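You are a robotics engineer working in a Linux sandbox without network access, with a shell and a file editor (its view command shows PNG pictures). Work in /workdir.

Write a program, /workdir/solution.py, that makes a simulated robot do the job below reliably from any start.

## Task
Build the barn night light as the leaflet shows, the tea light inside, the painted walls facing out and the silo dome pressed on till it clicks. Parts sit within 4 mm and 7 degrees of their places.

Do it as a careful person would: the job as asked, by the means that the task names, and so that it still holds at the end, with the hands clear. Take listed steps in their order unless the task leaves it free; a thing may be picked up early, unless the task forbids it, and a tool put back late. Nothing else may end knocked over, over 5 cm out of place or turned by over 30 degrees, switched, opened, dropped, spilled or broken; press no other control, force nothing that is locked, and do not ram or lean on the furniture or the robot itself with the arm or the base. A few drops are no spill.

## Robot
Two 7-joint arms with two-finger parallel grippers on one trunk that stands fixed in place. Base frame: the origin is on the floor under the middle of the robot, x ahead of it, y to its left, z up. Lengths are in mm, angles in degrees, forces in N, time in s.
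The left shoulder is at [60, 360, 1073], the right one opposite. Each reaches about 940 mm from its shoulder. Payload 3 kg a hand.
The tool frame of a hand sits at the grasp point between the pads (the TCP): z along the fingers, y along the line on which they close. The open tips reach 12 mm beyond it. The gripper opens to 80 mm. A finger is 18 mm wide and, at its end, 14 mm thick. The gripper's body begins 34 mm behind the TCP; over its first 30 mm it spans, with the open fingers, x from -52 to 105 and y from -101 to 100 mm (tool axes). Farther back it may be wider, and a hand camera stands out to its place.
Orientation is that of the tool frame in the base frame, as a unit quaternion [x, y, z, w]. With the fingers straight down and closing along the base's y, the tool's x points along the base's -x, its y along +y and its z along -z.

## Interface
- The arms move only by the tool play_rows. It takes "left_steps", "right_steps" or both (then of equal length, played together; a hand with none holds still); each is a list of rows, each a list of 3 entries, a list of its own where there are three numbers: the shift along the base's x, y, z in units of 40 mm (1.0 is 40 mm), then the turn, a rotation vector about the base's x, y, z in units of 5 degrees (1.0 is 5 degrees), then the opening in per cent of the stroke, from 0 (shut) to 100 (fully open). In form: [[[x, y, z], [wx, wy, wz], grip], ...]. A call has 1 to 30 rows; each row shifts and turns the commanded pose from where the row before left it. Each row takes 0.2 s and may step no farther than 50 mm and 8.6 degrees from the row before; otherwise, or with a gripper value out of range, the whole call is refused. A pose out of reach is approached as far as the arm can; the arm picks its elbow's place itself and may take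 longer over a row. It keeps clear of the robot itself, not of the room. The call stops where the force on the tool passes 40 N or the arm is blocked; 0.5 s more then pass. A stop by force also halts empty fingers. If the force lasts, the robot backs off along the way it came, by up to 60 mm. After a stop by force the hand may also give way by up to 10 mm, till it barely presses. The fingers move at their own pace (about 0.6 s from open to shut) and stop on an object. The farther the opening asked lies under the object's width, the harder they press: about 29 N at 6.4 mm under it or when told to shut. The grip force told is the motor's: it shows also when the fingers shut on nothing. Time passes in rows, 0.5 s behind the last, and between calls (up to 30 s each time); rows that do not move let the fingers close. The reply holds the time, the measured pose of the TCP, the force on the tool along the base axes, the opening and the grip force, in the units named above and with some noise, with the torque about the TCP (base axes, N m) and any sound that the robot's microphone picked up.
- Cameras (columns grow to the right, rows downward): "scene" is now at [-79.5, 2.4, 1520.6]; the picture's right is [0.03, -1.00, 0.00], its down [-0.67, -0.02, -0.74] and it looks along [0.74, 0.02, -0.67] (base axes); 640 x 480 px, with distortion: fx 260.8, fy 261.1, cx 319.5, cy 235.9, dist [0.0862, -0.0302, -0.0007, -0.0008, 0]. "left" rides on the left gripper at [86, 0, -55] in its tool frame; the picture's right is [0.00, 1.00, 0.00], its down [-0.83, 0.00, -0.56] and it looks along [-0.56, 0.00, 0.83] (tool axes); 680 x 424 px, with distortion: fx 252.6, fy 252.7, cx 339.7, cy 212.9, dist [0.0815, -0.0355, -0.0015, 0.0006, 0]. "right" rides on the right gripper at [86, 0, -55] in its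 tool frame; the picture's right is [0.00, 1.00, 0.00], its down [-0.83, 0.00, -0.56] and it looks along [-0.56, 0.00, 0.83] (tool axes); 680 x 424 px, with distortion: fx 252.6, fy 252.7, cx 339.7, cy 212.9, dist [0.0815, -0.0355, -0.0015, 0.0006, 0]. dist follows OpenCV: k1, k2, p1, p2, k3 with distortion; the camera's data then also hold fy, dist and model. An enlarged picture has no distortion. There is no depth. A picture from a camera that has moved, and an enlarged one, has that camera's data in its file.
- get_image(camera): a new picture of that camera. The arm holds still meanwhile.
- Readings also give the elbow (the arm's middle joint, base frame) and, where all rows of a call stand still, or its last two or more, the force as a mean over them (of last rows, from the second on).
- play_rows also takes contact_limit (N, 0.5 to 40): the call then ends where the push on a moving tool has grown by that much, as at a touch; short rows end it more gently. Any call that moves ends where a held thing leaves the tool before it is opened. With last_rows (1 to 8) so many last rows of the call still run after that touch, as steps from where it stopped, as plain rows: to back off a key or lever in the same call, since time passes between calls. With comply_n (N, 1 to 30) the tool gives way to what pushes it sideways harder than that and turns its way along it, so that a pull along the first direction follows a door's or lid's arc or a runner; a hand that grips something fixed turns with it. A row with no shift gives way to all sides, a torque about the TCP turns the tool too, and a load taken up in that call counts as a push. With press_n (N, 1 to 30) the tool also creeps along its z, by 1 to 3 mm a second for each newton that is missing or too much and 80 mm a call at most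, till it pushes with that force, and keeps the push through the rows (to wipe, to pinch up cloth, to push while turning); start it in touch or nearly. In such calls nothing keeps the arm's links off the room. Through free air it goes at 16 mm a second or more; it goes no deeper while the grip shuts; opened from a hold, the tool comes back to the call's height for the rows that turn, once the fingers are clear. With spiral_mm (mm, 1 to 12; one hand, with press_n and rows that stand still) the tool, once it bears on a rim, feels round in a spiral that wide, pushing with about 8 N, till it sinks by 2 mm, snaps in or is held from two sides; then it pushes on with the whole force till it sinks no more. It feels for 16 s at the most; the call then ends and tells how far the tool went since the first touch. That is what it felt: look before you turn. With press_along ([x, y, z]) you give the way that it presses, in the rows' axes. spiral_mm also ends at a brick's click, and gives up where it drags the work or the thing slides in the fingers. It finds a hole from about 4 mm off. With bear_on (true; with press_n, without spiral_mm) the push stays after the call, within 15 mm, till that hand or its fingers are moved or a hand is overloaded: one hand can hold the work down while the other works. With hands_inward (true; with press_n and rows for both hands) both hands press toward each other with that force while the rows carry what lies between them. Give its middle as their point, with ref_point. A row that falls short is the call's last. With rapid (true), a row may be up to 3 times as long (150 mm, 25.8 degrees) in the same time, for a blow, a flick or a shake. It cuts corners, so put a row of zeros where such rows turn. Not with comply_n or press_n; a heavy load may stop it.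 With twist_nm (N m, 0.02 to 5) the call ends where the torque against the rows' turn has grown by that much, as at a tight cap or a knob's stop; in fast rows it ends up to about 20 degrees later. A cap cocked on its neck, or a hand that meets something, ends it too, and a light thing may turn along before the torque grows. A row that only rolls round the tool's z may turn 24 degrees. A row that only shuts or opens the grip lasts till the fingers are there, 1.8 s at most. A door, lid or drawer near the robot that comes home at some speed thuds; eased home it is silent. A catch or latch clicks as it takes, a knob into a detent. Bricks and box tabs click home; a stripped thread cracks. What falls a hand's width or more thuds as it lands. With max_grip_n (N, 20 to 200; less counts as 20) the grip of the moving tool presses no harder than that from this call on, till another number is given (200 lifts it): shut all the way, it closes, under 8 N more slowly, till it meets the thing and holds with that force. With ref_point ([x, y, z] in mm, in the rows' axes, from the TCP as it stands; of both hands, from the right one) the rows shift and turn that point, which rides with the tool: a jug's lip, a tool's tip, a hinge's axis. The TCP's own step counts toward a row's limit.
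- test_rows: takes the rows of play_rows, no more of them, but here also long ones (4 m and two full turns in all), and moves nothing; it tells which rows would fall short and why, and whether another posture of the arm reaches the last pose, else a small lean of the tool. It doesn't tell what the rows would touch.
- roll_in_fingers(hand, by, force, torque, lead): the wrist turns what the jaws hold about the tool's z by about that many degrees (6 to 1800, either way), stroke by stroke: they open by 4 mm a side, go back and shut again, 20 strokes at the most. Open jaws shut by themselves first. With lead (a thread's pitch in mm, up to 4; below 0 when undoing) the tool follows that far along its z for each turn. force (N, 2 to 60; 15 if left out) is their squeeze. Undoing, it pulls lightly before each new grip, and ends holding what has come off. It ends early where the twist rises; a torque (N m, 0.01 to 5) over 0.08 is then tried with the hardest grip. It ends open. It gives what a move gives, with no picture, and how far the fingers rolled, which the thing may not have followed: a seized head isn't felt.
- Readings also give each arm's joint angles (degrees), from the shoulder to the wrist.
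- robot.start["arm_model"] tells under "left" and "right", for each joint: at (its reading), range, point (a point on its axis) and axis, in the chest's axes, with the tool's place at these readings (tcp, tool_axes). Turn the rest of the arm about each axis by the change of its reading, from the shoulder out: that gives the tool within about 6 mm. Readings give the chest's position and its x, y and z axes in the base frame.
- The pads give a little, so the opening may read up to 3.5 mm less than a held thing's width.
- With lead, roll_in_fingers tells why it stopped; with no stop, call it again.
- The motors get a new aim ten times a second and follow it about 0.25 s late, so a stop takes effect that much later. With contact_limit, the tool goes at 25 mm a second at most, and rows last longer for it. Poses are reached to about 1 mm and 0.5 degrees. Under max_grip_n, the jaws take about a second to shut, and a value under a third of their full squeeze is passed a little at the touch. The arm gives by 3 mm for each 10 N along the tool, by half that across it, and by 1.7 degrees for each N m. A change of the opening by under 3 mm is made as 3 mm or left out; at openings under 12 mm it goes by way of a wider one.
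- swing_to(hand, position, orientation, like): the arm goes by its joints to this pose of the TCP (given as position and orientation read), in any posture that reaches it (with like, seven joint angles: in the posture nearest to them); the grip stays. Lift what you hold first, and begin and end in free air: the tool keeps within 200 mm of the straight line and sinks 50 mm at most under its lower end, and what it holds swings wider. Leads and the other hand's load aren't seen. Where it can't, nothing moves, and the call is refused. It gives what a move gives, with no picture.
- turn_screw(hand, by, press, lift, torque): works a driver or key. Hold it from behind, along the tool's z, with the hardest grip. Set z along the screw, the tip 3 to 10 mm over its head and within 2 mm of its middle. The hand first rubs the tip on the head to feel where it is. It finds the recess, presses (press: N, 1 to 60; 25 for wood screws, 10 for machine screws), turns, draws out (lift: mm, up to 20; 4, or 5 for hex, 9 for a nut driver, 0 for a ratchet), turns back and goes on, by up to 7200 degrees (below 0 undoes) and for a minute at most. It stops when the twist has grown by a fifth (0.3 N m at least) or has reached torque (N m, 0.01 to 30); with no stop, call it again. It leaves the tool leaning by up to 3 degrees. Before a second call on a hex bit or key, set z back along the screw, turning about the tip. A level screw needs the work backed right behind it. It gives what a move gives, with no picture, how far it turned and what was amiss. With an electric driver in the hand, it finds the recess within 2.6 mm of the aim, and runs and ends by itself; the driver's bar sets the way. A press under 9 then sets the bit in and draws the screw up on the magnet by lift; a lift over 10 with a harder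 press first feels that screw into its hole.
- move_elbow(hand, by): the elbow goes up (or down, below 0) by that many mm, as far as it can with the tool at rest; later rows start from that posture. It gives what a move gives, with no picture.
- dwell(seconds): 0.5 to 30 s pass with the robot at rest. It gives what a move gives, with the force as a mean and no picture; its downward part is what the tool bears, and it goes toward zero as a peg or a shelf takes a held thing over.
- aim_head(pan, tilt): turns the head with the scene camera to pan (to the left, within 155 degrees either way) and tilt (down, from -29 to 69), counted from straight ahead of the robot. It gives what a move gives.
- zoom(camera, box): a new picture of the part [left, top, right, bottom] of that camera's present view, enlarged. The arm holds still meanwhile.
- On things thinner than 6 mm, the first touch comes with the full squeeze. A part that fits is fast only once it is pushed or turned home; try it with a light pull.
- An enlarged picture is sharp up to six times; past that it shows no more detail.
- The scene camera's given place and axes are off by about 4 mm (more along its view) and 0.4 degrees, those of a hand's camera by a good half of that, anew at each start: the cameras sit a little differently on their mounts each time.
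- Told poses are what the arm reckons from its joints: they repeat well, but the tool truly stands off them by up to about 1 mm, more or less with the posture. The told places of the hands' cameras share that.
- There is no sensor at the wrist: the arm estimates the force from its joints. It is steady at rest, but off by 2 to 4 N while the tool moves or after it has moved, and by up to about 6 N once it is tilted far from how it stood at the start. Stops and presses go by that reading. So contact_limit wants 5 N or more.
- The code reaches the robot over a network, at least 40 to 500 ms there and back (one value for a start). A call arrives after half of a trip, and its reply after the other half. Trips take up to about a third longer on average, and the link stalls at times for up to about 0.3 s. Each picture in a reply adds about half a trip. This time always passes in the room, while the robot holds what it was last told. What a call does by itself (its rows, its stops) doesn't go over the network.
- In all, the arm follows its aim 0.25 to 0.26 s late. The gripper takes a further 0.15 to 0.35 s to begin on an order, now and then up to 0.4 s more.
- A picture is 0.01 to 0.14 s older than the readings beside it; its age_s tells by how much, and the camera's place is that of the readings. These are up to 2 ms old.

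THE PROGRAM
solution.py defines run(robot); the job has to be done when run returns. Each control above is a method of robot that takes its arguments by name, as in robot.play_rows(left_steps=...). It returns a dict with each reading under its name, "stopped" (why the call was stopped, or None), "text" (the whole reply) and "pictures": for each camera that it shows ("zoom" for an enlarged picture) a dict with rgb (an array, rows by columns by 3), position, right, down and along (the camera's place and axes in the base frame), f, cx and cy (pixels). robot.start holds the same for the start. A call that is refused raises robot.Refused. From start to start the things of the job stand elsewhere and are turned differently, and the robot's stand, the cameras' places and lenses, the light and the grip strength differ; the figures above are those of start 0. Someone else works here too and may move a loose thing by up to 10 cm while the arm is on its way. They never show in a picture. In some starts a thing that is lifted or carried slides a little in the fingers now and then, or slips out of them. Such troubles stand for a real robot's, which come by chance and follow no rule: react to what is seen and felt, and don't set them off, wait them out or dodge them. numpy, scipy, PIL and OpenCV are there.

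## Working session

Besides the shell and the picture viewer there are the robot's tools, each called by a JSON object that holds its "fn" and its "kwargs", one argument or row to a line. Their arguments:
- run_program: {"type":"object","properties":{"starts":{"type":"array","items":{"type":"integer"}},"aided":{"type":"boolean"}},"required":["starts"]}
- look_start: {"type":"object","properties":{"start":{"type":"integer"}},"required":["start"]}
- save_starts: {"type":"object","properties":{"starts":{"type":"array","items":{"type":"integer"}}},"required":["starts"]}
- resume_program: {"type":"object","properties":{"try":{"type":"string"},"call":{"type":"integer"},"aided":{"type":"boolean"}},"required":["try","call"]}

Start 0 reads:
time: 0.0
left_position: [541.4, 293.8, 1079.8]
left_orientation: [0.0, 1.0, 0.0, 0.0]
left_wrist_force: [0.0, 0.0, 0.0]
left_torque: [0.0, 0.0, 0.0]
left_opening: 80.0
left_grasp_force: 0.1
left_joint angles: [4.0, -10.9, 3.7, 129.6, 0.8, 61.3, 7.2]
left_elbow: [81.0, 353.0, 1399.0]
right_position: [509.8, -234.9, 1064.8]
right_orientation: [0.0, 1.0, 0.001, -0.001]
right_wrist_force: [0.0, 0.0, 0.0]
right_torque: [0.0, 0.0, 0.0]
right_opening: 80.0
right_grasp_force: 0.1
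right_joint angles: [8.1, -13.4, 7.1, 134.4, 2.1, 59.0, 13.9]
right_elbow: [65.2, -349.0, 1399.0]
chest position: [-0.0, -0.1, 1073.1]
chest axes: [[1.0, 0.0003, 0.0], [-0.0003, 1.0, 0.0], [0.0, 0.0, 1.0]]
head pan, tilt: [1.6, 41.9]
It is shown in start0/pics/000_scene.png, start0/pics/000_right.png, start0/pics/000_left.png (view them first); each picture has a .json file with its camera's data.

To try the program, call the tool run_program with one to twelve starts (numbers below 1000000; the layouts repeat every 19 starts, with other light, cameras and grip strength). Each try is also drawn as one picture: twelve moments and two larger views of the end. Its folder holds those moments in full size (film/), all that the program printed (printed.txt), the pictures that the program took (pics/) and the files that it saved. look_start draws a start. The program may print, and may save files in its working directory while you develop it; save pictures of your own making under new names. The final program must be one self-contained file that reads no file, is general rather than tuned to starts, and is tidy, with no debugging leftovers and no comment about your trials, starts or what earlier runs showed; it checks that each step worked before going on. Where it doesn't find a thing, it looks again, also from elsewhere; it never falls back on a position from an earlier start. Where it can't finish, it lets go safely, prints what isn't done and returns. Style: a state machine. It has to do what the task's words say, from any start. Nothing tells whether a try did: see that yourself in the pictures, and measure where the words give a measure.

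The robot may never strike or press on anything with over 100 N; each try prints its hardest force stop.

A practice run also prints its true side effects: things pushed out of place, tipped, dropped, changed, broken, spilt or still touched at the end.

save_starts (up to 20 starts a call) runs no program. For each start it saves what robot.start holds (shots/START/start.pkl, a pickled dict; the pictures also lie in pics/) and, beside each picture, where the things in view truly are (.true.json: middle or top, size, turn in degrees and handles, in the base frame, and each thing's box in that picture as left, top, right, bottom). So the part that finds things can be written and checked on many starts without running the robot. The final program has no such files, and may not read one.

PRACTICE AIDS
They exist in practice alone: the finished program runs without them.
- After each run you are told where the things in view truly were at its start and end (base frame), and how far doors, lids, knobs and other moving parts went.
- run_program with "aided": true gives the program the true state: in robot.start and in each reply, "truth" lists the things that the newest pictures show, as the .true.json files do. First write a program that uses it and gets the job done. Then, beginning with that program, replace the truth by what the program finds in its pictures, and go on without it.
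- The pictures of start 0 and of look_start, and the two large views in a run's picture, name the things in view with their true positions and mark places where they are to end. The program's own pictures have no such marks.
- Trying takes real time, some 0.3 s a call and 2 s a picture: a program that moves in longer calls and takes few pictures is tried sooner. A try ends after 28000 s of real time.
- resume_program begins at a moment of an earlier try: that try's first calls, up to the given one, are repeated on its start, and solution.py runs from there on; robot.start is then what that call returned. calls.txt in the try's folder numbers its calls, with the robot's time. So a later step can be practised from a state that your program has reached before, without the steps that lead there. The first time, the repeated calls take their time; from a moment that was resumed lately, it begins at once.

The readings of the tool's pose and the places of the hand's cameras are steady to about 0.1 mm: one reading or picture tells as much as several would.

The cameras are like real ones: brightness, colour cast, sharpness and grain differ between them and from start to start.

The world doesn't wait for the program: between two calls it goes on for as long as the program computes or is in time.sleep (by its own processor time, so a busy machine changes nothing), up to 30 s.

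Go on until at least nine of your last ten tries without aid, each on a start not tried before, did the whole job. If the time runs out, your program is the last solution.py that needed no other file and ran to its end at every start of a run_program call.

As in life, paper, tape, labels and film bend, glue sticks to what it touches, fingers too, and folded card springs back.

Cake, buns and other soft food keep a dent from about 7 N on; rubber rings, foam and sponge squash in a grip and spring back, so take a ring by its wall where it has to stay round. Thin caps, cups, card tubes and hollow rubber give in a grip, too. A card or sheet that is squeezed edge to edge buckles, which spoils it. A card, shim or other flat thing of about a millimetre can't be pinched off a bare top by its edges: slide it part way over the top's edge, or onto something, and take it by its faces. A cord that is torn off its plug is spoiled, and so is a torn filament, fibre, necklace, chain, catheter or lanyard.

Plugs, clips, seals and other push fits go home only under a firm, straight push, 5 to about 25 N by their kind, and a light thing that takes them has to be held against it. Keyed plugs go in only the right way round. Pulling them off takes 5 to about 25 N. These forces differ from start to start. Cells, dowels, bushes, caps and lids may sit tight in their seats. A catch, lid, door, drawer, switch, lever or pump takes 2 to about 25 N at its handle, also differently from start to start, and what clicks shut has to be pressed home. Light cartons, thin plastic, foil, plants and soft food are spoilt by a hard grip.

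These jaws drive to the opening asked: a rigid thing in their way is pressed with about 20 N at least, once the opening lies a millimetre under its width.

```bash
cd /workdir; ls -laR . | head -50; cat start0/pics/*.json; nproc; free -g; python3 -V; pip list 2>/dev/null
```

```text
.:
total 16
drwxr-xr-x  4 agent agent 4096 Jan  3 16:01 .
drwxr-xr-x 22 root  root  4096 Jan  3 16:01 ..
drwxr-xr-x  2 agent agent 4096 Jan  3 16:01 pics
drwxr-xr-x  3 agent agent 4096 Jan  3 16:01 start0

./pics:
total 8
drwxr-xr-x 2 agent agent 4096 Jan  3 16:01 .
drwxr-xr-x 4 agent agent 4096 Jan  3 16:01 ..

./start0:
total 12
drwxr-xr-x 3 agent agent 4096 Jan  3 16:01 .
drwxr-xr-x 4 agent agent 4096 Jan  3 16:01 ..
drwxr-xr-x 2 agent agent 4096 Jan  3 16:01 pics

./start0/pics:
total 1200
drwxr-xr-x 2 agent agent   4096 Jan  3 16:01 .
drwxr-xr-x 3 agent agent   4096 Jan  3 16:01 ..
-rw-r--r-- 1 agent agent    267 Jan  1  1970 000_left.json
-rw-r--r-- 1 agent agent 419543 Jan  1  1970 000_left.png
-rw-r--r-- 1 agent agent    274 Jan  1  1970 000_right.json
-rw-r--r-- 1 agent agent 375871 Jan  1  1970 000_right.png
-rw-r--r-- 1 agent agent    272 Jan  1  1970 000_scene.json
-rw-r--r-- 1 agent agent 406183 Jan  1  1970 000_scene.png
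{"position": [456.4, 294.2, 1134.0], "right": [-0.0001, 1.0, 0.0], "down": [0.827, 0.0001, 0.5623], "along": [0.5623, 0.0001, -0.827], "f": 252.6, "cx": 339.7, "cy": 212.9, "fy": 252.7, "dist": [0.0815, -0.0355, -0.0015, 0.0006, 0], "model": "radial", "age_s": 0.031}{"position": [424.8, -234.9, 1120.4], "right": [-0.0003, 1.0, 0.0025], "down": [0.8273, -0.0011, 0.5619], "along": [0.5619, 0.0022, -0.8273], "f": 252.6, "cx": 339.7, "cy": 212.9, "fy": 252.7, "dist": [0.0815, -0.0355, -0.0015, 0.0006, 0], "model": "radial", "age_s": 0.017}{"position": [-79.5, 2.4, 1520.6], "right": [0.029, -0.9996, 0.0], "down": [-0.6676, -0.0194, -0.7443], "along": [0.744, 0.0216, -0.6678], "f": 260.8, "cx": 319.5, "cy": 235.9, "fy": 261.1, "dist": [0.0862, -0.0302, -0.0007, -0.0008, 0], "model": "radial", "age_s": 0.035}2
               total        used        free      shared  buff/cache   available
Mem:               3           0           3           0           0           3
Swap:              0           0           0
Python 3.13.15
```

View /workdir/start0/pics/000_scene.png

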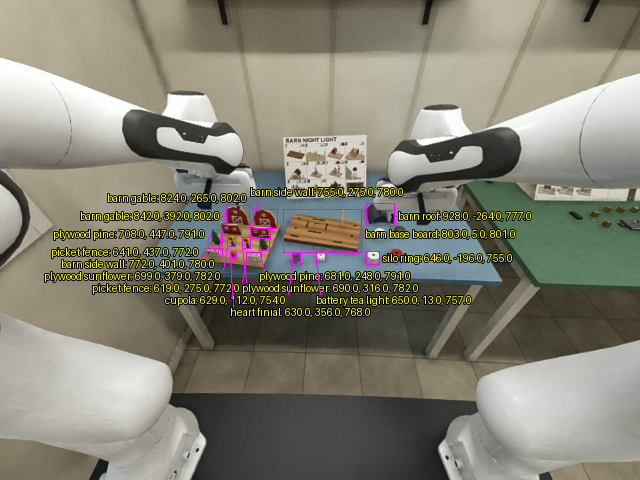

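View /workdir/start0/pics/000_right.png

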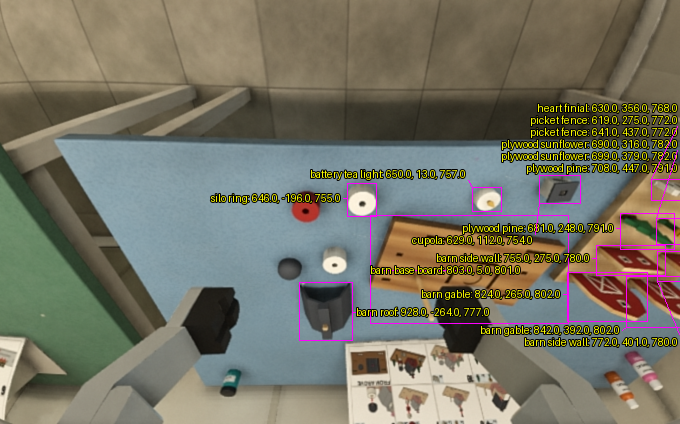

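View /workdir/start0/pics/000_left.png

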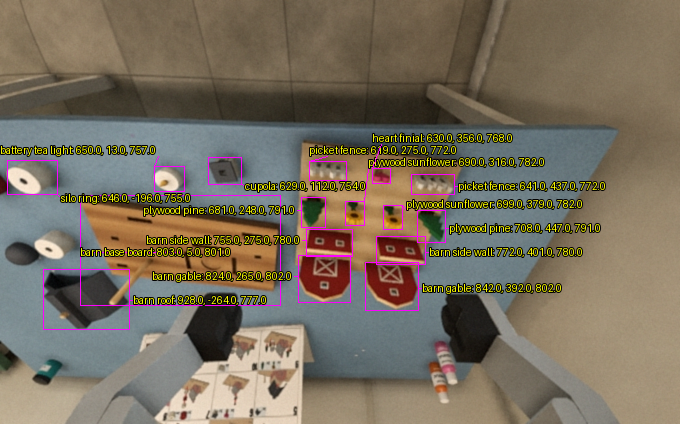

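{"fn": "save_starts", "kwargs": {
  "starts": [0,1,2,3,4,5,6,7,8,9,10,11,12,13,14,15,16,17,18]
}}

```text
shots/0: start.pkl, pics/000_scene.true.json, pics/000_right.true.json, pics/000_left.true.json
shots/1: start.pkl, pics/000_scene.true.json, pics/000_right.true.json, pics/000_left.true.json
shots/2: start.pkl, pics/000_scene.true.json, pics/000_right.true.json, pics/000_left.true.json
shots/3: start.pkl, pics/000_scene.true.json, pics/000_right.true.json, pics/000_left.true.json
shots/4: start.pkl, pics/000_scene.true.json, pics/000_right.true.json, pics/000_left.true.json
shots/5: start.pkl, pics/000_scene.true.json, pics/000_right.true.json, pics/000_left.true.json
shots/6: start.pkl, pics/000_scene.true.json, pics/000_right.true.json, pics/000_left.true.json
shots/7: start.pkl, pics/000_scene.true.json, pics/000_right.true.json, pics/000_left.true.json
shots/8: start.pkl, pics/000_scene.true.json, pics/000_right.true.json, pics/000_left.true.json
shots/9: start.pkl, pics/000_scene.true.json, pics/000_right.true.json, pics/000_left.true.json
shots/10: start.pkl, pics/000_scene.true.json, pics/000_right.true.json, pics/000_left.true.json
shots/11: start.pkl, pics/000_scene.true.json, pics/000_right.true.json, pics/000_left.true.json
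shots/12: start.pkl, pics/000_scene.true.json, pics/000_right.true.json, pics/000_left.true.json
shots/13: start.pkl, pics/000_scene.true.json, pics/000_right.true.json, pics/000_left.true.json
shots/14: start.pkl, pics/000_scene.true.json, pics/000_right.true.json, pics/000_left.true.json
shots/15: start.pkl, pics/000_scene.true.json, pics/000_right.true.json, pics/000_left.true.json
shots/16: start.pkl, pics/000_scene.true.json, pics/000_right.true.json, pics/000_left.true.json
shots/17: start.pkl, pics/000_scene.true.json, pics/000_right.true.json, pics/000_left.true.json
shots/18: start.pkl, pics/000_scene.true.json, pics/000_right.true.json, pics/000_left.true.json
```

```bash
cd /workdir; python3 -c "
import numpy, scipy, cv2, PIL
print(numpy.__version__, scipy.__version__, cv2.__version__, PIL.__version__)
"; python3 -c "import matplotlib; print(matplotlib.__version__)"; python3 -c "import skimage"; which gcc g++
```

```text
2.3.5 1.16.1 4.12.0 12.3.0Traceback (most recent call last):
  File "<string>", line 1, in <module>
    import matplotlib; print(matplotlib.__version__)
    ^^^^^^^^^^^^^^^^^
ModuleNotFoundError: No module named 'matplotlib'
Traceback (most recent call last):
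  File "<string>", line 1, in <module>
    import skimage
ModuleNotFoundError: No module named 'skimage'
which: no gcc in (/usr/local/sbin:/usr/local/bin:/usr/sbin:/usr/bin:/sbin:/bin)
which: no g++ in (/usr/local/sbin:/usr/local/bin:/usr/sbin:/usr/bin:/sbin:/bin)
```

```bash
cd /workdir; ls shots/0 shots/0/pics; cat shots/0/pics/000_scene.true.json; echo; python3 -c "
import pickle
d=pickle.load(open('shots/0/start.pkl','rb'))
for k,v in d.items():
    if k=='pictures':
        for c,p in v.items(): print(c,{a:(b if a!='rgb' else b.shape) for a,b in p.items()})
    else: print(k,repr(v))
"
```

```text
shots/0:
pics
start.pkl

shots/0/pics:
000_left.json
000_left.png
000_left.true.json
000_right.json
000_right.png
000_right.true.json
000_scene.json
000_scene.png
000_scene.true.json
{"time_s": 0.0, "things": [{"name": "barn base board", "centre": [803.0, 5.0, 801.0], "size": [320.0, 176.0, 122.0], "yaw": -101.0, "tilt": 0, "foot_top_z": [740.0, 861.0], "box": [283, 209, 361, 252]}, {"name": "barn gable", "centre": [842.0, 392.0, 802.0], "size": [96.0, 8.0, 107.0], "yaw": -98.0, "tilt": 0, "foot_top_z": [749.0, 856.0], "box": [226, 205, 249, 225]}, {"name": "barn gable", "centre": [824.0, 265.0, 802.0], "size": [96.0, 8.0, 107.0], "yaw": -98.0, "tilt": 0, "foot_top_z": [749.0, 856.0], "box": [253, 209, 277, 228]}, {"name": "barn side wall", "centre": [772.0, 401.0, 780.0], "size": [79.0, 8.0, 63.0], "yaw": -98.0, "tilt": 0, "foot_top_z": [749.0, 812.0], "box": [221, 223, 241, 235]}, {"name": "barn side wall", "centre": [755.0, 275.0, 780.0], "size": [79.0, 8.0, 63.0], "yaw": -98.0, "tilt": 0, "foot_top_z": [749.0, 812.0], "box": [250, 225, 270, 238]}, {"name": "plywood pine", "centre": [708.0, 447.0, 791.0], "size": [40.0, 8.0, 84.0], "yaw": -98.0, "tilt": 0, "foot_top_z":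 [749.0, 833.0], "box": [211, 229, 222, 245]}, {"name": "plywood pine", "centre": [681.0, 248.0, 791.0], "size": [40.0, 8.0, 84.0], "yaw": -98.0, "tilt": 0, "foot_top_z": [749.0, 833.0], "box": [259, 235, 269, 250]}, {"name": "plywood sunflower", "centre": [699.0, 379.0, 782.0], "size": [31.0, 8.0, 66.0], "yaw": -98.0, "tilt": 0, "foot_top_z": [749.0, 815.0], "box": [227, 235, 235, 246]}, {"name": "plywood sunflower", "centre": [690.0, 316.0, 782.0], "size": [31.0, 8.0, 66.0], "yaw": -98.0, "tilt": 0, "foot_top_z": [749.0, 815.0], "box": [242, 237, 250, 248]}, {"name": "picket fence", "centre": [641.0, 437.0, 772.0], "size": [56.0, 8.0, 46.0], "yaw": -98.0, "tilt": 0, "foot_top_z": [749.0, 795.0], "box": [205, 248, 222, 257]}, {"name": "picket fence", "centre": [619.0, 275.0, 772.0], "size": [56.0, 8.0, 46.0], "yaw": -98.0, "tilt": 0, "foot_top_z": [749.0, 795.0], "box": [246, 252, 261, 261]}, {"name": "battery tea light", "centre": [650.0, 13.0, 757.0], "size": [36.0, 36.0, 35.0], "yaw": -92.0, "tilt": 0, "foot_top_z": [740.0, 775.0], "box": [316, 252, 325, 261]}, {"name": "barn roof", "centre": [928.0, -264.0, 777.0], "size": [116.0, 108.0, 74.0], "yaw": -87.0, "tilt": 0, "foot_top_z": [740.0, 814.0], "box": [366, 203, 394, 225]}, {"name": "cupola", "centre": [629.0, 112.0, 754.0], "size": [34.0, 34.0, 28.0], "yaw": -85.0, "tilt": 0, "foot_top_z": [740.0, 768.0], "box": [292, 253, 300, 265]}, {"name": "heart finial", "centre": [630.0, 356.0, 768.0], "size": [26.0, 8.0, 39.0], "yaw": -98.0, "tilt": 0, "foot_top_z": [749.0, 788.0], "box": [230, 251, 236, 258]}, {"name": "silo ring", "centre": [646.0, -196.0, 755.0], "size": [46.0, 46.0, 30.0], "yaw": -85.0, "tilt": 0, "foot_top_z": [740.0, 770.0], "box": [366, 251, 379, 264]}]}
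stopped None
text 'time: 0.0\nleft_position: [541.4, 293.8, 1079.8]\nleft_orientation: [0.0, 1.0, 0.0, 0.0]\nleft_wrist_force: [0.0, 0.0, 0.0]\nleft_torque: [0.0, 0.0, 0.0]\nleft_opening: 80.0\nleft_grasp_force: 0.1\nleft_joint angles: [4.0, -10.9, 3.7, 129.6, 0.8, 61.3, 7.2]\nleft_elbow: [81.0, 353.0, 1399.0]\nright_position: [509.8, -234.9, 1064.8]\nright_orientation: [0.0, 1.0, 0.001, -0.001]\nright_wrist_force: [0.0, 0.0, 0.0]\nright_torque: [0.0, 0.0, 0.0]\nright_opening: 80.0\nright_grasp_force: 0.1\nright_joint angles: [8.1, -13.4, 7.1, 134.4, 2.1, 59.0, 13.9]\nright_elbow: [65.2, -349.0, 1399.0]\nchest position: [-0.0, -0.1, 1073.1]\nchest axes: [[1.0, 0.0003, 0.0], [-0.0003, 1.0, 0.0], [0.0, 0.0, 1.0]]\nhead pan, tilt: [1.6, 41.9]'
time 0.0
left_position [541.4, 293.8, 1079.8]
left_orientation [0.0, 1.0, 0.0, 0.0]
left_wrist_force [0.0, 0.0, 0.0]
left_torque [0.0, 0.0, 0.0]
left_opening 80.0
left_grasp_force 0.1
left_joint angles [4.0, -10.9, 3.7, 129.6, 0.8, 61.3, 7.2]
left_elbow [81.0, 353.0, 1399.0]
right_position [509.8, -234.9, 1064.8]
right_orientation [0.0, 1.0, 0.001, -0.001]
right_wrist_force [0.0, 0.0, 0.0]
right_torque [0.0, 0.0, 0.0]
right_opening 80.0
right_grasp_force 0.1
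right_joint angles [8.1, -13.4, 7.1, 134.4, 2.1, 59.0, 13.9]
right_elbow [65.2, -349.0, 1399.0]
chest position [-0.0, -0.1, 1073.1]
chest axes [[1.0, 0.0003, 0.0], [-0.0003, 1.0, 0.0], [0.0, 0.0, 1.0]]
head pan, tilt [1.6, 41.9]
scene {'position': array([ -79.5,    2.4, 1520.6]), 'right': array([ 0.029 , -0.9996,  0.    ]), 'down': array([-0.6676, -0.0194, -0.7443]), 'along': array([ 0.744 ,  0.0216, -0.6678]), 'f': 260.8, 'cx': 319.5, 'cy': 235.9, 'fy': 261.1, 'dist': array([ 0.0862, -0.0302, -0.0007, -0.0008,  0.    ]), 'model': 'radial', 'age_s': 0.035, 'rgb': (480, 640, 3)}
right {'position': array([ 424.8, -234.9, 1120.4]), 'right': array([-3.0e-04,  1.0e+00,  2.5e-03]), 'down': array([ 0.8273, -0.0011,  0.5619]), 'along': array([ 0.5619,  0.0022, -0.8273]), 'f': 252.6, 'cx': 339.7, 'cy': 212.9, 'fy': 252.7, 'dist': array([ 0.0815, -0.0355, -0.0015,  0.0006,  0.    ]), 'model': 'radial', 'age_s': 0.017, 'rgb': (424, 680, 3)}
left {'position': array([ 456.4,  294.2, 1134. ]), 'right': array([-1.e-04,  1.e+00,  0.e+00]), 'down': array([8.270e-01, 1.000e-04, 5.623e-01]), 'along': array([ 5.623e-01,  1.000e-04, -8.270e-01]), 'f': 252.6, 'cx': 339.7, 'cy': 212.9, 'fy': 252.7, 'dist': array([ 0.0815, -0.0355, -0.0015,  0.0006,  0.    ]), 'model': 'radial', 'age_s': 0.031, 'rgb': (424, 680, 3)}
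arm_model {'left': {'at': [4.01, -10.87, 3.67, 129.56, 0.79, 61.3, 7.24], 'range': [[-164.0, 164.0], [-99.0, 99.0], [-164.0, 164.0], [6.0, 174.0], [-164.0, 164.0], [-33.0, 179.0], [-209.0, 119.0]], 'point': [[60.0, 360.0, 0.0], [60.0, 360.0, 0.0], [0.6, 364.2, 310.3], [80.9, 353.2, 325.9], [454.1, 304.7, 213.7], [454.1, 304.7, 213.7], [541.4, 293.6, 106.7]], 'axis': [[0.0, 0.0, -1.0], [0.07, 0.9975, 0.0], [0.188, -0.0132, -0.9821], [0.1325, 0.9911, 0.0121], [-0.87, 0.1105, 0.4805], [0.1259, 0.992, 0.0], [0.0003, 0.0, 1.0]], 'slides': [False, False, False, False, False, False, False], 'tcp': [541.4, 293.6, 6.7], 'tool_axes': [[-1.0, -0.0001, 0.0003], [-0.0001, 1.0, 0.0], [-0.0003, 0.0, -1.0]]}, 'right': {'at': [8.06, -13.44, 7.09, 134.4, 2.08, 58.97, 13.85], 'range': [[-164.0, 164.0], [-99.0, 99.0], [-164.0, 164.0], [6.0, 174.0], [-164.0, 164.0], [-33.0, 179.0], [-209.0, 119.0]], 'point': [[60.0, -360.0, 0.0], [60.0, -360.0, 0.0], [-12.7, -370.3, 307.4], [64.7, -349.0, 326.4], [424.6, -256.7, 198.9], [424.6, -256.7, 198.9], [509.9, -235.3, 91.9]], 'axis': [[0.0, 0.0, 1.0], [-0.1402, 0.9901, 0.0], [-0.2301, -0.0326, 0.9726], [-0.258, 0.9657, -0.0287], [0.8314, 0.2068, -0.5158], [-0.2399, 0.9708, 0.0024], [-0.001, 0.0023, -1.0]], 'slides': [False, False, False, False, False, False, False], 'tcp': [509.8, -235.1, -8.1], 'tool_axes': [[-1.0, -0.0005, 0.001], [-0.0005, 1.0, 0.0023], [-0.001, 0.0023, -1.0]]}}
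```

```bash
cd /workdir; cat > solution.py <<'E'
import numpy as np, cv2
def run(robot):
    print(robot.start['truth'])
    r=robot.zoom(camera='scene', box=[275,128,375,198])
    print(r['text']); print({k:(v if k!='rgb' else v.shape) for k,v in r['pictures']['zoom'].items()})
    r=robot.zoom(camera='scene', box=[195,195,295,270])
    r=robot.zoom(camera='scene', box=[275,195,375,270])
    r=robot.zoom(camera='scene', box=[340,195,440,270])
    r=robot.zoom(camera='right', box=[335,324,515,424])
    r=robot.zoom(camera='left', box=[290,135,460,320])
    r=robot.zoom(camera='left', box=[70,180,290,320])
    r=robot.zoom(camera='right', box=[260,170,400,350])
    r=robot.play_rows(left_steps=[[[0,0,1],[0,0,0],100]])
    print(r['text']); print(r.keys()); print(r['pictures'].keys())
E
python3 -c "
import pickle,cv2,numpy as np
ims=[]
for i in range(19):
    d=pickle.load(open(f'shots/{i}/start.pkl','rb'))
    ims.append(d['pictures']['scene']['rgb'][100:340,140:500])
    print(i,d['left_position'],d['right_position'],d['head pan, tilt'],d['pictures']['scene']['position'], d['chest position'])
ims.append(ims[0]*0)
m=np.vstack([np.hstack(ims[r*4:r*4+4]) for r in range(5)])
cv2.imwrite('m.png',m[:,:,::-1])
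"
```

```text
0 [541.4, 293.8, 1079.8] [509.8, -234.9, 1064.8] [1.6, 41.9] [ -79.5    2.4 1520.6] [-0.0, -0.1, 1073.1]
1 [603.8, 236.5, 1020.9] [469.1, -216.9, 1066.1] [-0.4, 43.6] [-8.0700e+01 -6.0000e-01  1.5182e+03] [0.1, -0.2, 1072.9]
2 [527.2, 200.8, 983.4] [643.4, -240.3, 1063.4] [-1.6, 42.8] [ -80.1   -2.4 1519.3] [0.1, -0.0, 1073.2]
3 [572.9, 329.3, 1005.7] [654.6, -211.2, 998.8] [5.8, 44.9] [ -82.2    8.3 1516.3] [-0.1, -0.1, 1073.1]
4 [594.4, 240.8, 1058.5] [575.3, -167.9, 1006.4] [3.6, 43.8] [ -81.     5.2 1518. ] [-0.0, -0.2, 1073.1]
5 [344.5, 668.6, 984.5] [567.1, -179.4, 1010.3] [-1.9, 32.1] [ -73.4   -3.1 1535.7] [0.1, 0.1, 1072.8]
6 [498.7, 277.3, 1066.7] [517.3, -262.2, 1032.6] [6.2, 43.7] [ -81.3    9.  1518. ] [0.1, -0.1, 1072.9]
7 [497.5, 139.2, 1026.7] [533.0, -255.5, 1036.2] [0.3, 44.6] [-8.1500e+01  4.0000e-01  1.5167e+03] [-0.0, 0.2, 1073.0]
8 [358.2, 656.0, 996.9] [540.3, -198.6, 1024.2] [6.6, 45.8] [ -83.     9.4 1515.1] [-0.2, -0.1, 1073.1]
9 [653.5, 192.5, 1089.3] [637.1, -285.7, 1079.8] [0.1, 43.0] [-8.030e+01  1.000e-01  1.519e+03] [-0.1, -0.1, 1073.0]
10 [637.5, 251.5, 1046.6] [558.6, -327.2, 1074.3] [-2.0, 43.1] [ -80.4   -2.9 1518.9] [-0.1, -0.0, 1072.9]
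11 [344.5, 668.7, 1014.2] [604.3, -259.1, 1030.2] [12.0, 42.4] [ -81.6   17.6 1519.9] [-0.0, -0.1, 1072.9]
12 [325.2, 685.8, 1038.0] [625.5, -135.8, 1071.5] [7.2, 42.6] [ -80.6   10.5 1519.6] [0.2, -0.2, 1073.1]
13 [545.2, 196.6, 988.2] [633.0, -188.8, 1030.1] [1.4, 43.6] [ -80.7    2.1 1518.3] [0.1, -0.2, 1073.0]
14 [502.8, 306.1, 1077.4] [582.4, -196.8, 1005.4] [4.6, 42.9] [ -80.4    6.8 1519.2] [0.1, -0.1, 1073.2]
15 [584.0, 357.0, 1080.2] [630.3, -233.9, 1011.5] [-1.2, 42.5] [ -79.9   -1.8 1519.7] [-0.0, -0.1, 1073.0]
16 [531.2, 312.0, 1000.1] [503.8, -179.5, 1053.8] [5.1, 44.5] [ -81.8    7.3 1516.9] [-0.0, 0.1, 1072.9]
17 [496.4, 282.6, 1038.5] [521.2, -140.0, 1018.8] [11.7, 45.0] [ -83.5   16.6 1516.2] [0.1, 0.1, 1072.9]
18 [502.9, 176.9, 984.3] [579.3, -177.7, 1066.3] [3.6, 43.4] [ -80.7    5.2 1518.4] [-0.1, 0.2, 1073.3]
```

{"fn": "run_program", "kwargs": {
  "starts": [0],
  "aided": true
}}

```text
start 0: the program ran to its end; ended at 4 s after 9 calls; force stops 0; side effects: none; picture: runs/002_start0/film.png
truly, at the start (base frame, mm): barn base board middle [803.0, 5.0, 801.0], turned -101.0 degrees; barn gable middle [842.0, 392.0, 802.0], turned -98.0 degrees; barn gable middle [824.0, 265.0, 802.0], turned -98.0 degrees; barn side wall middle [772.0, 401.0, 780.0], turned -98.0 degrees; barn side wall middle [755.0, 275.0, 780.0], turned -98.0 degrees; plywood pine middle [708.0, 447.0, 791.0], turned -98.0 degrees; plywood pine middle [681.0, 248.0, 791.0], turned -98.0 degrees; plywood sunflower middle [699.0, 379.0, 782.0], turned -98.0 degrees; plywood sunflower middle [690.0, 316.0, 782.0], turned -98.0 degrees; picket fence middle [641.0, 437.0, 772.0], turned -98.0 degrees; picket fence middle [619.0, 275.0, 772.0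], turned -98.0 degrees; battery tea light middle [650.0, 13.0, 757.0], turned -92.0 degrees; barn roof middle [928.0, -264.0, 777.0], turned -87.0 degrees; cupola middle [629.0, 112.0, 754.0], turned -85.0 degrees; heart finial middle [630.0, 356.0, 768.0], turned -98.0 degrees; silo ring middle [646.0, -196.0, 755.0], turned -85.0 degrees
truly, at the end (base frame, mm): barn base board middle [803.0, 5.0, 801.0], turned -101.0 degrees; barn gable middle [842.0, 392.0, 802.0], turned -98.0 degrees; barn gable middle [824.0, 265.0, 802.0], turned -98.0 degrees; barn side wall middle [772.0, 401.0, 780.0], turned -98.0 degrees; barn side wall middle [755.0, 275.0, 780.0], turned -98.0 degrees; plywood pine middle [708.0, 447.0, 791.0], turned -98.0 degrees; plywood pine middle [681.0, 248.0, 791.0], turned -98.0 degrees; plywood sunflower middle [699.0, 379.0, 782.0], turned -98.0 degrees; plywood sunflower middle [690.0, 316.0, 782.0], turned -98.0 degrees; picket fence middle [641.0, 437.0, 772.0], turned -98.0 degrees; picket fence middle [619.0, 275.0, 772.0], turned -98.0 degrees; battery tea light middle [650.0, 13.0, 757.0], turned -92.0 degrees; barn roof middle [928.0, -264.0, 777.0], turned -87.0 degrees; cupola middle [629.0, 112.0, 754.0], turned -85.0 degrees; heart finial middle [630.0, 356.0, 768.0], turned -98.0 degrees; silo ring middle [646.0, -196.0, 755.0], turned -85.0 degrees
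 772.0], 'size': [56.0, 8.0, 46.0], 'yaw': -98.0, 'tilt': 0, 'foot_top_z': [749.0, 795.0]}, {'name': 'picket fence', 'centre': [619.0, 275.0, 772.0], 'size': [56.0, 8.0, 46.0], 'yaw': -98.0, 'tilt': 0, 'foot_top_z': [749.0, 795.0]}, {'name': 'battery tea light', 'centre': [650.0, 13.0, 757.0], 'size': [36.0, 36.0, 35.0], 'yaw': -92.0, 'tilt': 0, 'foot_top_z': [740.0, 775.0]}, {'name': 'barn roof', 'centre': [928.0, -264.0, 777.0], 'size': [116.0, 108.0, 74.0], 'yaw': -87.0, 'tilt': 0, 'foot_top_z': [740.0, 814.0]}, {'name': 'cupola', 'centre': [629.0, 112.0, 754.0], 'size': [34.0, 34.0, 28.0], 'yaw': -85.0, 'tilt': 0, 'foot_top_z': [740.0, 768.0]}, {'name': 'heart finial', 'centre': [630.0, 356.0, 768.0], 'size': [26.0, 8.0, 39.0], 'yaw': -98.0, 'tilt': 0, 'foot_top_z': [749.0, 788.0]}, {'name': 'silo ring', 'centre': [646.0, -196.0, 755.0], 'size': [46.0, 46.0, 30.0], 'yaw': -85.0, 'tilt': 0, 'foot_top_z': [740.0, 770.0]}]
6.43 times; it has an f, cx and cy of its own
{'position': array([ -79.5,    2.4, 1520.6]), 'right': array([ 0.0287, -0.9996,  0.    ]), 'down': array([-0.6676, -0.0192, -0.7443]), 'along': array([ 0.744 ,  0.0214, -0.6678]), 'f': 1677.9, 'cx': 284.7, 'cy': 703.0, 'age_s': 0.045, 'rgb': (480, 640, 3)}
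time: 4.3
left_position: [541.6, 293.5, 1119.7]
left_orientation: [0.0, 1.0, 0.0, 0.0]
left_wrist_force: [0.3, -0.4, -0.4]
left_torque: [-0.07, 0.02, -0.06]
left_opening: 80.0
left_grasp_force: 0.1
left_joint angles: [4.0, -12.6, 3.6, 125.3, 0.9, 67.3, 7.2]
left_elbow: [71.1, 354.0, 1399.0]
right_position: [510.0, -234.9, 1064.7]
right_orientation: [0.0, 1.0, 0.001, -0.001]
right_wrist_force: [-0.2, -0.1, -0.5]
right_torque: [-0.03, -0.14, -0.02]
right_opening: 80.0
right_grasp_force: 0.0
right_joint angles: [8.1, -13.4, 7.1, 134.4, 2.1, 59.0, 13.9]
right_elbow: [65.2, -349.0, 1399.0]
left joints allow a turn about the tool's z of: [220.0, -110.0]
chest position: [0.2, -0.1, 1073.1]
chest axes: [[1.0, 0.0, -0.0001], [0.0, 1.0, 0.0], [0.0001, 0.0, 1.0]]
head pan, tilt: [1.6, 41.9]
dict_keys(['stopped', 'text', 'time', 'left_position', 'left_orientation', 'left_wrist_force', 'left_torque', 'left_opening', 'left_grasp_force', 'left_joint angles', 'left_elbow', 'right_position', 'right_orientation', 'right_wrist_force', 'right_torque', 'right_opening', 'right_grasp_force', 'right_joint angles', 'right_elbow', "left joints allow a turn about the tool's z of", 'chest position', 'chest axes', 'head pan, tilt', 'truth', 'pictures'])
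dict_keys([])
```

View /workdir/m.png

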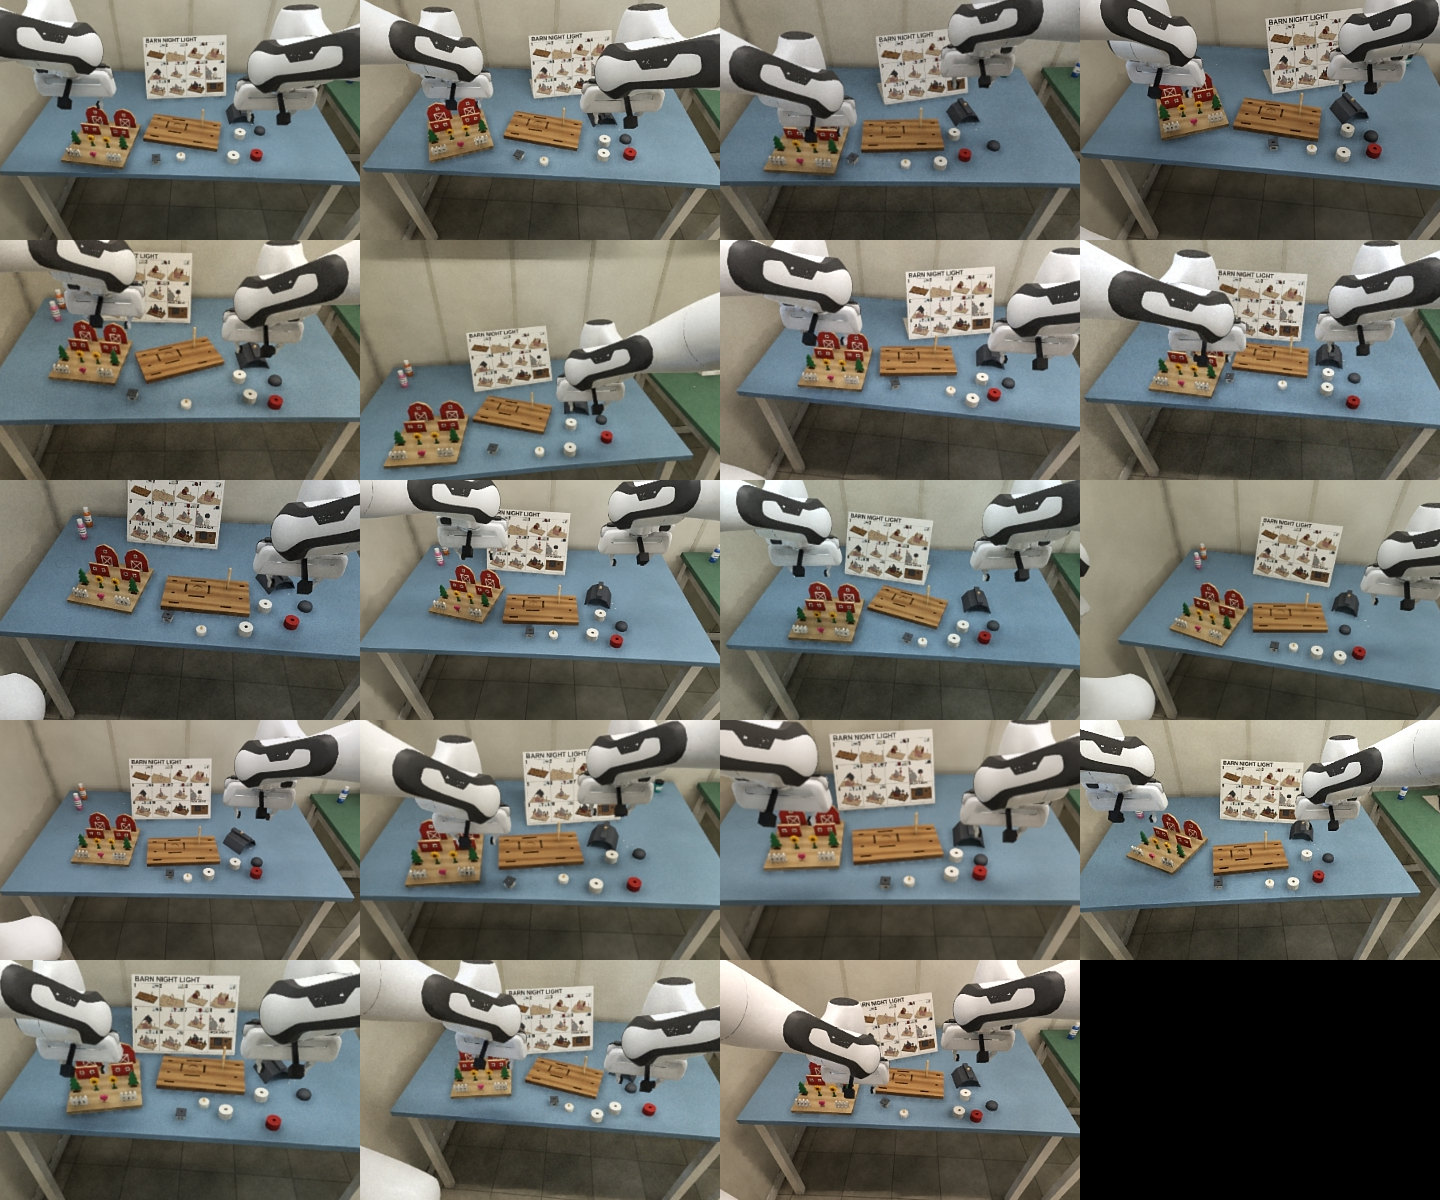

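```bash
cd /workdir; ls -R runs | head -60; cat runs/002_start0/calls.txt
```

```text
runs:
002_start0

runs/002_start0:
calls.txt
film
film.png
pics
printed.txt
solution.py

runs/002_start0/film:
00_0s.png
01_0s.png
02_0s.png
03_0s.png
04_0s.png
05_0s.png
06_4s.png
07_4s.png
08_4s.png
09_4s.png
10_4s.png
11_4s.png

runs/002_start0/pics:
000_left.json
000_left.png
000_right.json
000_right.png
000_scene.json
000_scene.png
001_zoom.json
001_zoom.png
002_zoom.json
002_zoom.png
003_zoom.json
003_zoom.png
004_zoom.json
004_zoom.png
005_zoom.json
005_zoom.png
006_zoom.json
006_zoom.png
007_zoom.json
007_zoom.png
008_zoom.json
008_zoom.png
1 0.2 s zoom
2 0.7 s zoom
3 1.1 s zoom
4 1.5 s zoom
5 1.9 s zoom
6 2.3 s zoom
7 2.8 s zoom
8 3.2 s zoom
9 4.3 s play_rows
```

View /workdir/runs/002_start0/pics/001_zoom.png

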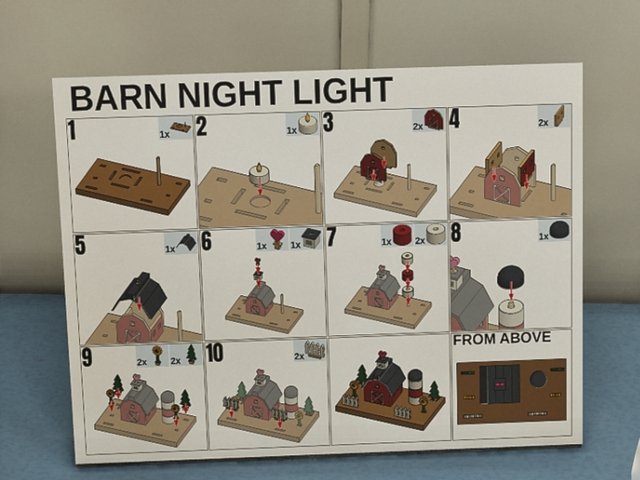

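```bash
cd /workdir; cat > mont.py <<'E'
import sys,cv2,numpy as np
def mont(files,out,cols=2,w=None):
    ims=[cv2.imread(f) if isinstance(f,str) else f for f in files]
    if w: ims=[cv2.resize(i,(w,int(i.shape[0]*w/i.shape[1])),interpolation=cv2.INTER_AREA) for i in ims]
    H=max(i.shape[0] for i in ims);W=max(i.shape[1] for i in ims)
    rows=(len(ims)+cols-1)//cols
    m=np.zeros((rows*H,cols*W,3),np.uint8)
    for k,i in enumerate(ims):
        m[k//cols*H:k//cols*H+i.shape[0],k%cols*W:k%cols*W+i.shape[1]]=i
    cv2.imwrite(out,m)
if __name__=='__main__':
    mont(sys.argv[3:],'m.png',int(sys.argv[1]),int(sys.argv[2]) or None)
E
python3 mont.py 2 0 runs/002_start0/pics/00[234678]_zoom.png
```

```text
(no output)
```

View /workdir/m.png

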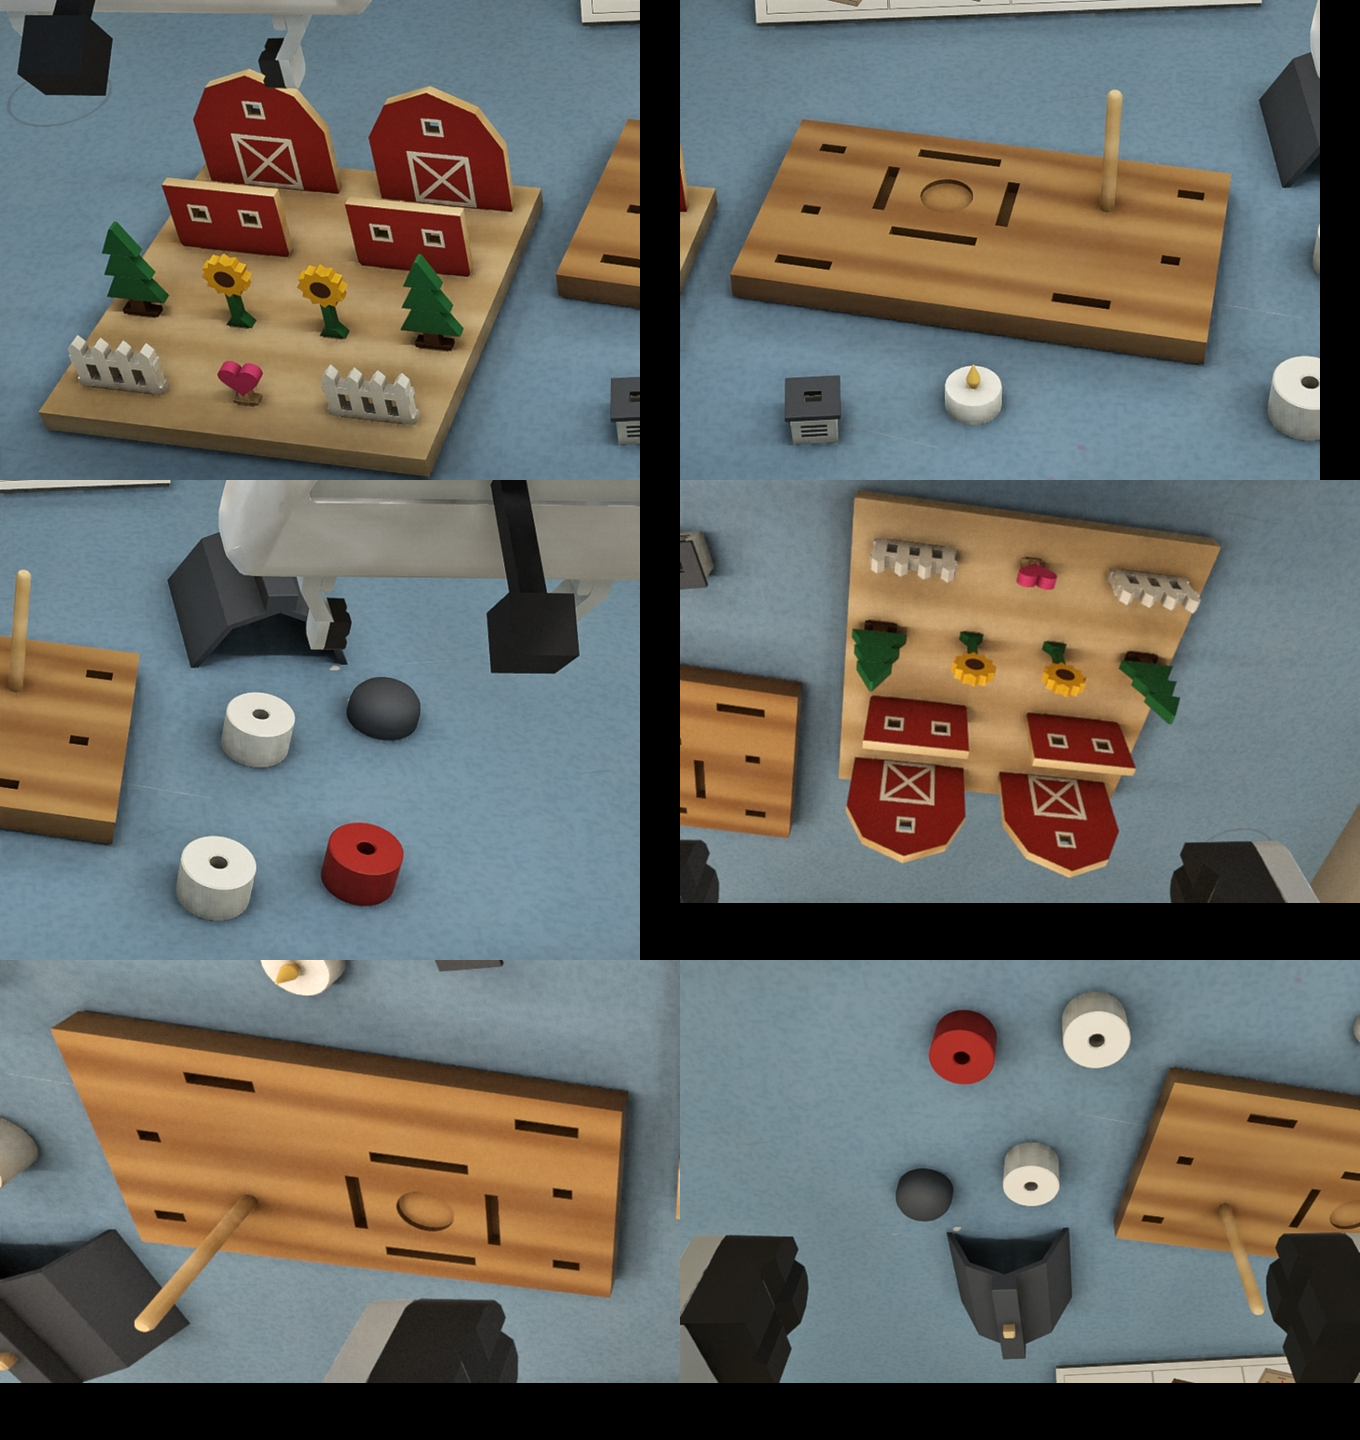

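```bash
cd /workdir; python3 -c "
import json,glob
for i in range(19):
    T={}
    for c in ['scene','left','right']:
        for t in json.load(open(f'shots/{i}/pics/000_{c}.true.json'))['things']:
            T[(t['name'],tuple(t['centre']))]=t
    print(i,'; '.join(f\"{t['name'].split()[-1]} {[int(x) for x in t['centre']]} {int(t['yaw'])}\" for t in T.values() if t['name'] not in('barn side wall','plywood pine','plywood sunflower','picket fence')))
    if i==0: S={}
    for t in T.values(): S.setdefault(t['name'],set()).add((tuple(t['size']),tuple(round(z-min(u['foot_top_z'][0] for u in T.values())) for z in t['foot_top_z'])))
for k,v in S.items(): print(k,v)
"
```

```text
0 board [803, 5, 801] -101; gable [842, 392, 802] -98; gable [824, 265, 802] -98; light [650, 13, 757] -92; roof [928, -264, 777] -87; cupola [629, 112, 754] -85; finial [630, 356, 768] -98; ring [646, -196, 755] -85
1 board [776, -32, 801] -104; gable [838, 434, 802] -72; gable [879, 312, 802] -72; light [592, -27, 757] -120; roof [863, -307, 777] -82; cupola [620, 73, 754] -114; finial [664, 308, 768] -72; ring [617, -265, 755] -97
2 board [764, -34, 801] -89; gable [816, 376, 802] -96; gable [803, 248, 802] -96; light [607, -44, 757] -66; roof [891, -310, 777] -77; cupola [632, 152, 754] -120; finial [606, 332, 768] -96; ring [603, -171, 755] -66
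3 board [775, 23, 801] -97; gable [859, 478, 802] -66; gable [911, 361, 802] -66; light [624, -102, 757] -78; roof [845, -256, 777] -64; cupola [629, 34, 754] -81; finial [698, 337, 768] -66; ring [605, -207, 755] -53
4 board [823, 68, 801] -66; gable [908, 464, 802] -94; gable [899, 337, 802] -94; light [585, 25, 757] -89; roof [846, -227, 777] -82; cupola [610, 215, 754] -95; finial [699, 414, 768] -94; ring [630, -194, 755] -80
5 board [844, 82, 801] -106; gable [809, 471, 802] -88; gable [813, 343, 802] -88; light [621, -29, 757] -118; roof [896, -212, 777] -95; cupola [634, 151, 754] -102; finial [606, 401, 768] -88; ring [624, -146, 755] -108
6 board [809, 30, 801] -82; gable [835, 425, 802] -89; gable [837, 297, 802] -89; light [645, -113, 757] -95; roof [865, -289, 777] -94; cupola [650, 107, 754] -69; finial [631, 357, 768] -89; ring [602, -190, 755] -123
7 board [811, -53, 801] -99; gable [848, 334, 802] -99; gable [828, 208, 802] -99; light [655, -92, 757] -64; roof [822, -310, 777] -101; cupola [687, 123, 754] -95; finial [635, 304, 768] -99; ring [627, -263, 755] -111
8 board [775, 13, 801] -90; gable [904, 429, 802] -98; gable [887, 302, 802] -98; light [597, 17, 757] -110; roof [894, -254, 777] -65; cupola [641, 139, 754] -100; finial [693, 392, 768] -98; ring [615, -130, 755] -79
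9 board [780, -14, 801] -92; gable [970, 351, 802] -106; gable [935, 228, 802] -106; light [625, -62, 757] -123; roof [862, -283, 777] -105; cupola [633, 32, 754] -91; finial [755, 346, 768] -106; ring [621, -217, 755] -62
10 board [811, -72, 801] -114; gable [856, 317, 802] -97; gable [840, 190, 802] -97; light [593, -116, 757] -98; roof [817, -379, 777] -95; cupola [610, -59, 754] -117; finial [645, 279, 768] -97; ring [593, -236, 755] -86
11 board [783, 52, 801] -78; gable [818, 432, 802] -101; gable [794, 307, 802] -101; light [611, 11, 757] -97; roof [926, -205, 777] -100; cupola [592, 86, 754] -90; finial [605, 409, 768] -101; ring [593, -165, 755] -122
12 board [788, 106, 801] -79; gable [884, 525, 802] -87; gable [891, 397, 802] -87; light [625, 65, 757] -119; roof [886, -157, 777] -44; cupola [628, 138, 754] -85; finial [682, 450, 768] -87; ring [652, -20, 755] -64
13 board [766, 22, 801] -83; gable [810, 443, 802] -84; gable [823, 316, 802] -84; light [616, -67, 757] -101; roof [838, -240, 777] -107; cupola [589, 122, 754] -116; finial [613, 358, 768] -84; ring [581, -178, 755] -64
14 board [814, 88, 801] -78; gable [882, 492, 802] -82; gable [900, 365, 802] -82; light [629, 28, 757] -72; roof [882, -186, 777] -90; cupola [611, 105, 754] -90; finial [688, 400, 768] -82; ring [668, -111, 755] -99
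15 board [762, 26, 801] -83; gable [960, 407, 802] -117; gable [902, 293, 802] -117; light [602, -57, 757] -79; roof [941, -237, 777] -101; cupola [600, 148, 754] -86; finial [749, 442, 768] -117; ring [596, -150, 755] -120
16 board [823, 10, 801] -92; gable [828, 443, 802] -77; gable [856, 318, 802] -77; light [674, -5, 757] -96; roof [868, -262, 777] -70; cupola [609, 69, 754] -93; finial [641, 336, 768] -77; ring [631, -78, 755] -69
17 board [811, 93, 801] -98; gable [822, 546, 802] -74; gable [857, 423, 802] -74; light [628, 50, 757] -64; roof [914, -172, 777] -109; cupola [645, 114, 754] -75; finial [643, 428, 768] -74; ring [603, -62, 755] -88
18 board [819, 17, 801] -94; gable [839, 437, 802] -90; gable [838, 309, 802] -90; light [620, 33, 757] -99; roof [862, -254, 777] -82; cupola [671, 117, 754] -114; finial [633, 374, 768] -90; ring [635, -194, 755] -88
barn base board {((320.0, 176.0, 122.0), (0, 121))}
barn gable {((96.0, 8.0, 107.0), (9, 116))}
barn side wall {((79.0, 8.0, 63.0), (9, 72))}
plywood pine {((40.0, 8.0, 84.0), (9, 93))}
plywood sunflower {((31.0, 8.0, 66.0), (9, 75))}
picket fence {((56.0, 8.0, 46.0), (9, 55))}
battery tea light {((36.0, 36.0, 35.0), (0, 35))}
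barn roof {((116.0, 108.0, 74.0), (0, 74))}
cupola {((34.0, 34.0, 28.0), (0, 28))}
heart finial {((26.0, 8.0, 39.0), (9, 48))}
silo ring {((46.0, 46.0, 30.0), (0, 30))}
```

{"fn": "look_start", "kwargs": {
  "start": 5
}}

```text
time: 0.0
left_position: [344.5, 668.6, 984.5]
left_orientation: [0.0, 1.0, 0.0, 0.0]
left_wrist_force: [0.0, 0.0, 0.0]
left_torque: [0.0, 0.0, 0.0]
left_opening: 79.9
left_grasp_force: 0.0
left_joint angles: [-48.4, -14.8, 1.1, 149.0, 0.4, 45.9, -47.6]
left_elbow: [60.1, 358.1, 1400.0]
right_position: [567.1, -179.4, 1010.3]
right_orientation: [0.0, 1.0, 0.0, 0.0]
right_wrist_force: [0.0, 0.0, 0.0]
right_torque: [0.0, 0.0, 0.0]
right_opening: 79.9
right_grasp_force: 0.1
right_joint angles: [14.8, 2.3, 4.8, 125.2, -0.2, 52.5, 19.8]
right_elbow: [150.0, -329.0, 1385.0]
chest position: [0.1, 0.1, 1072.8]
chest axes: [[1.0, 0.0005, 0.0], [-0.0005, 1.0, 0.0], [0.0, 0.0, 1.0]]
head pan, tilt: [-1.9, 32.1]
pictures: runs/003_start5/pics/000_scene.png, runs/003_start5/pics/000_right.png, runs/003_start5/pics/000_left.png
```

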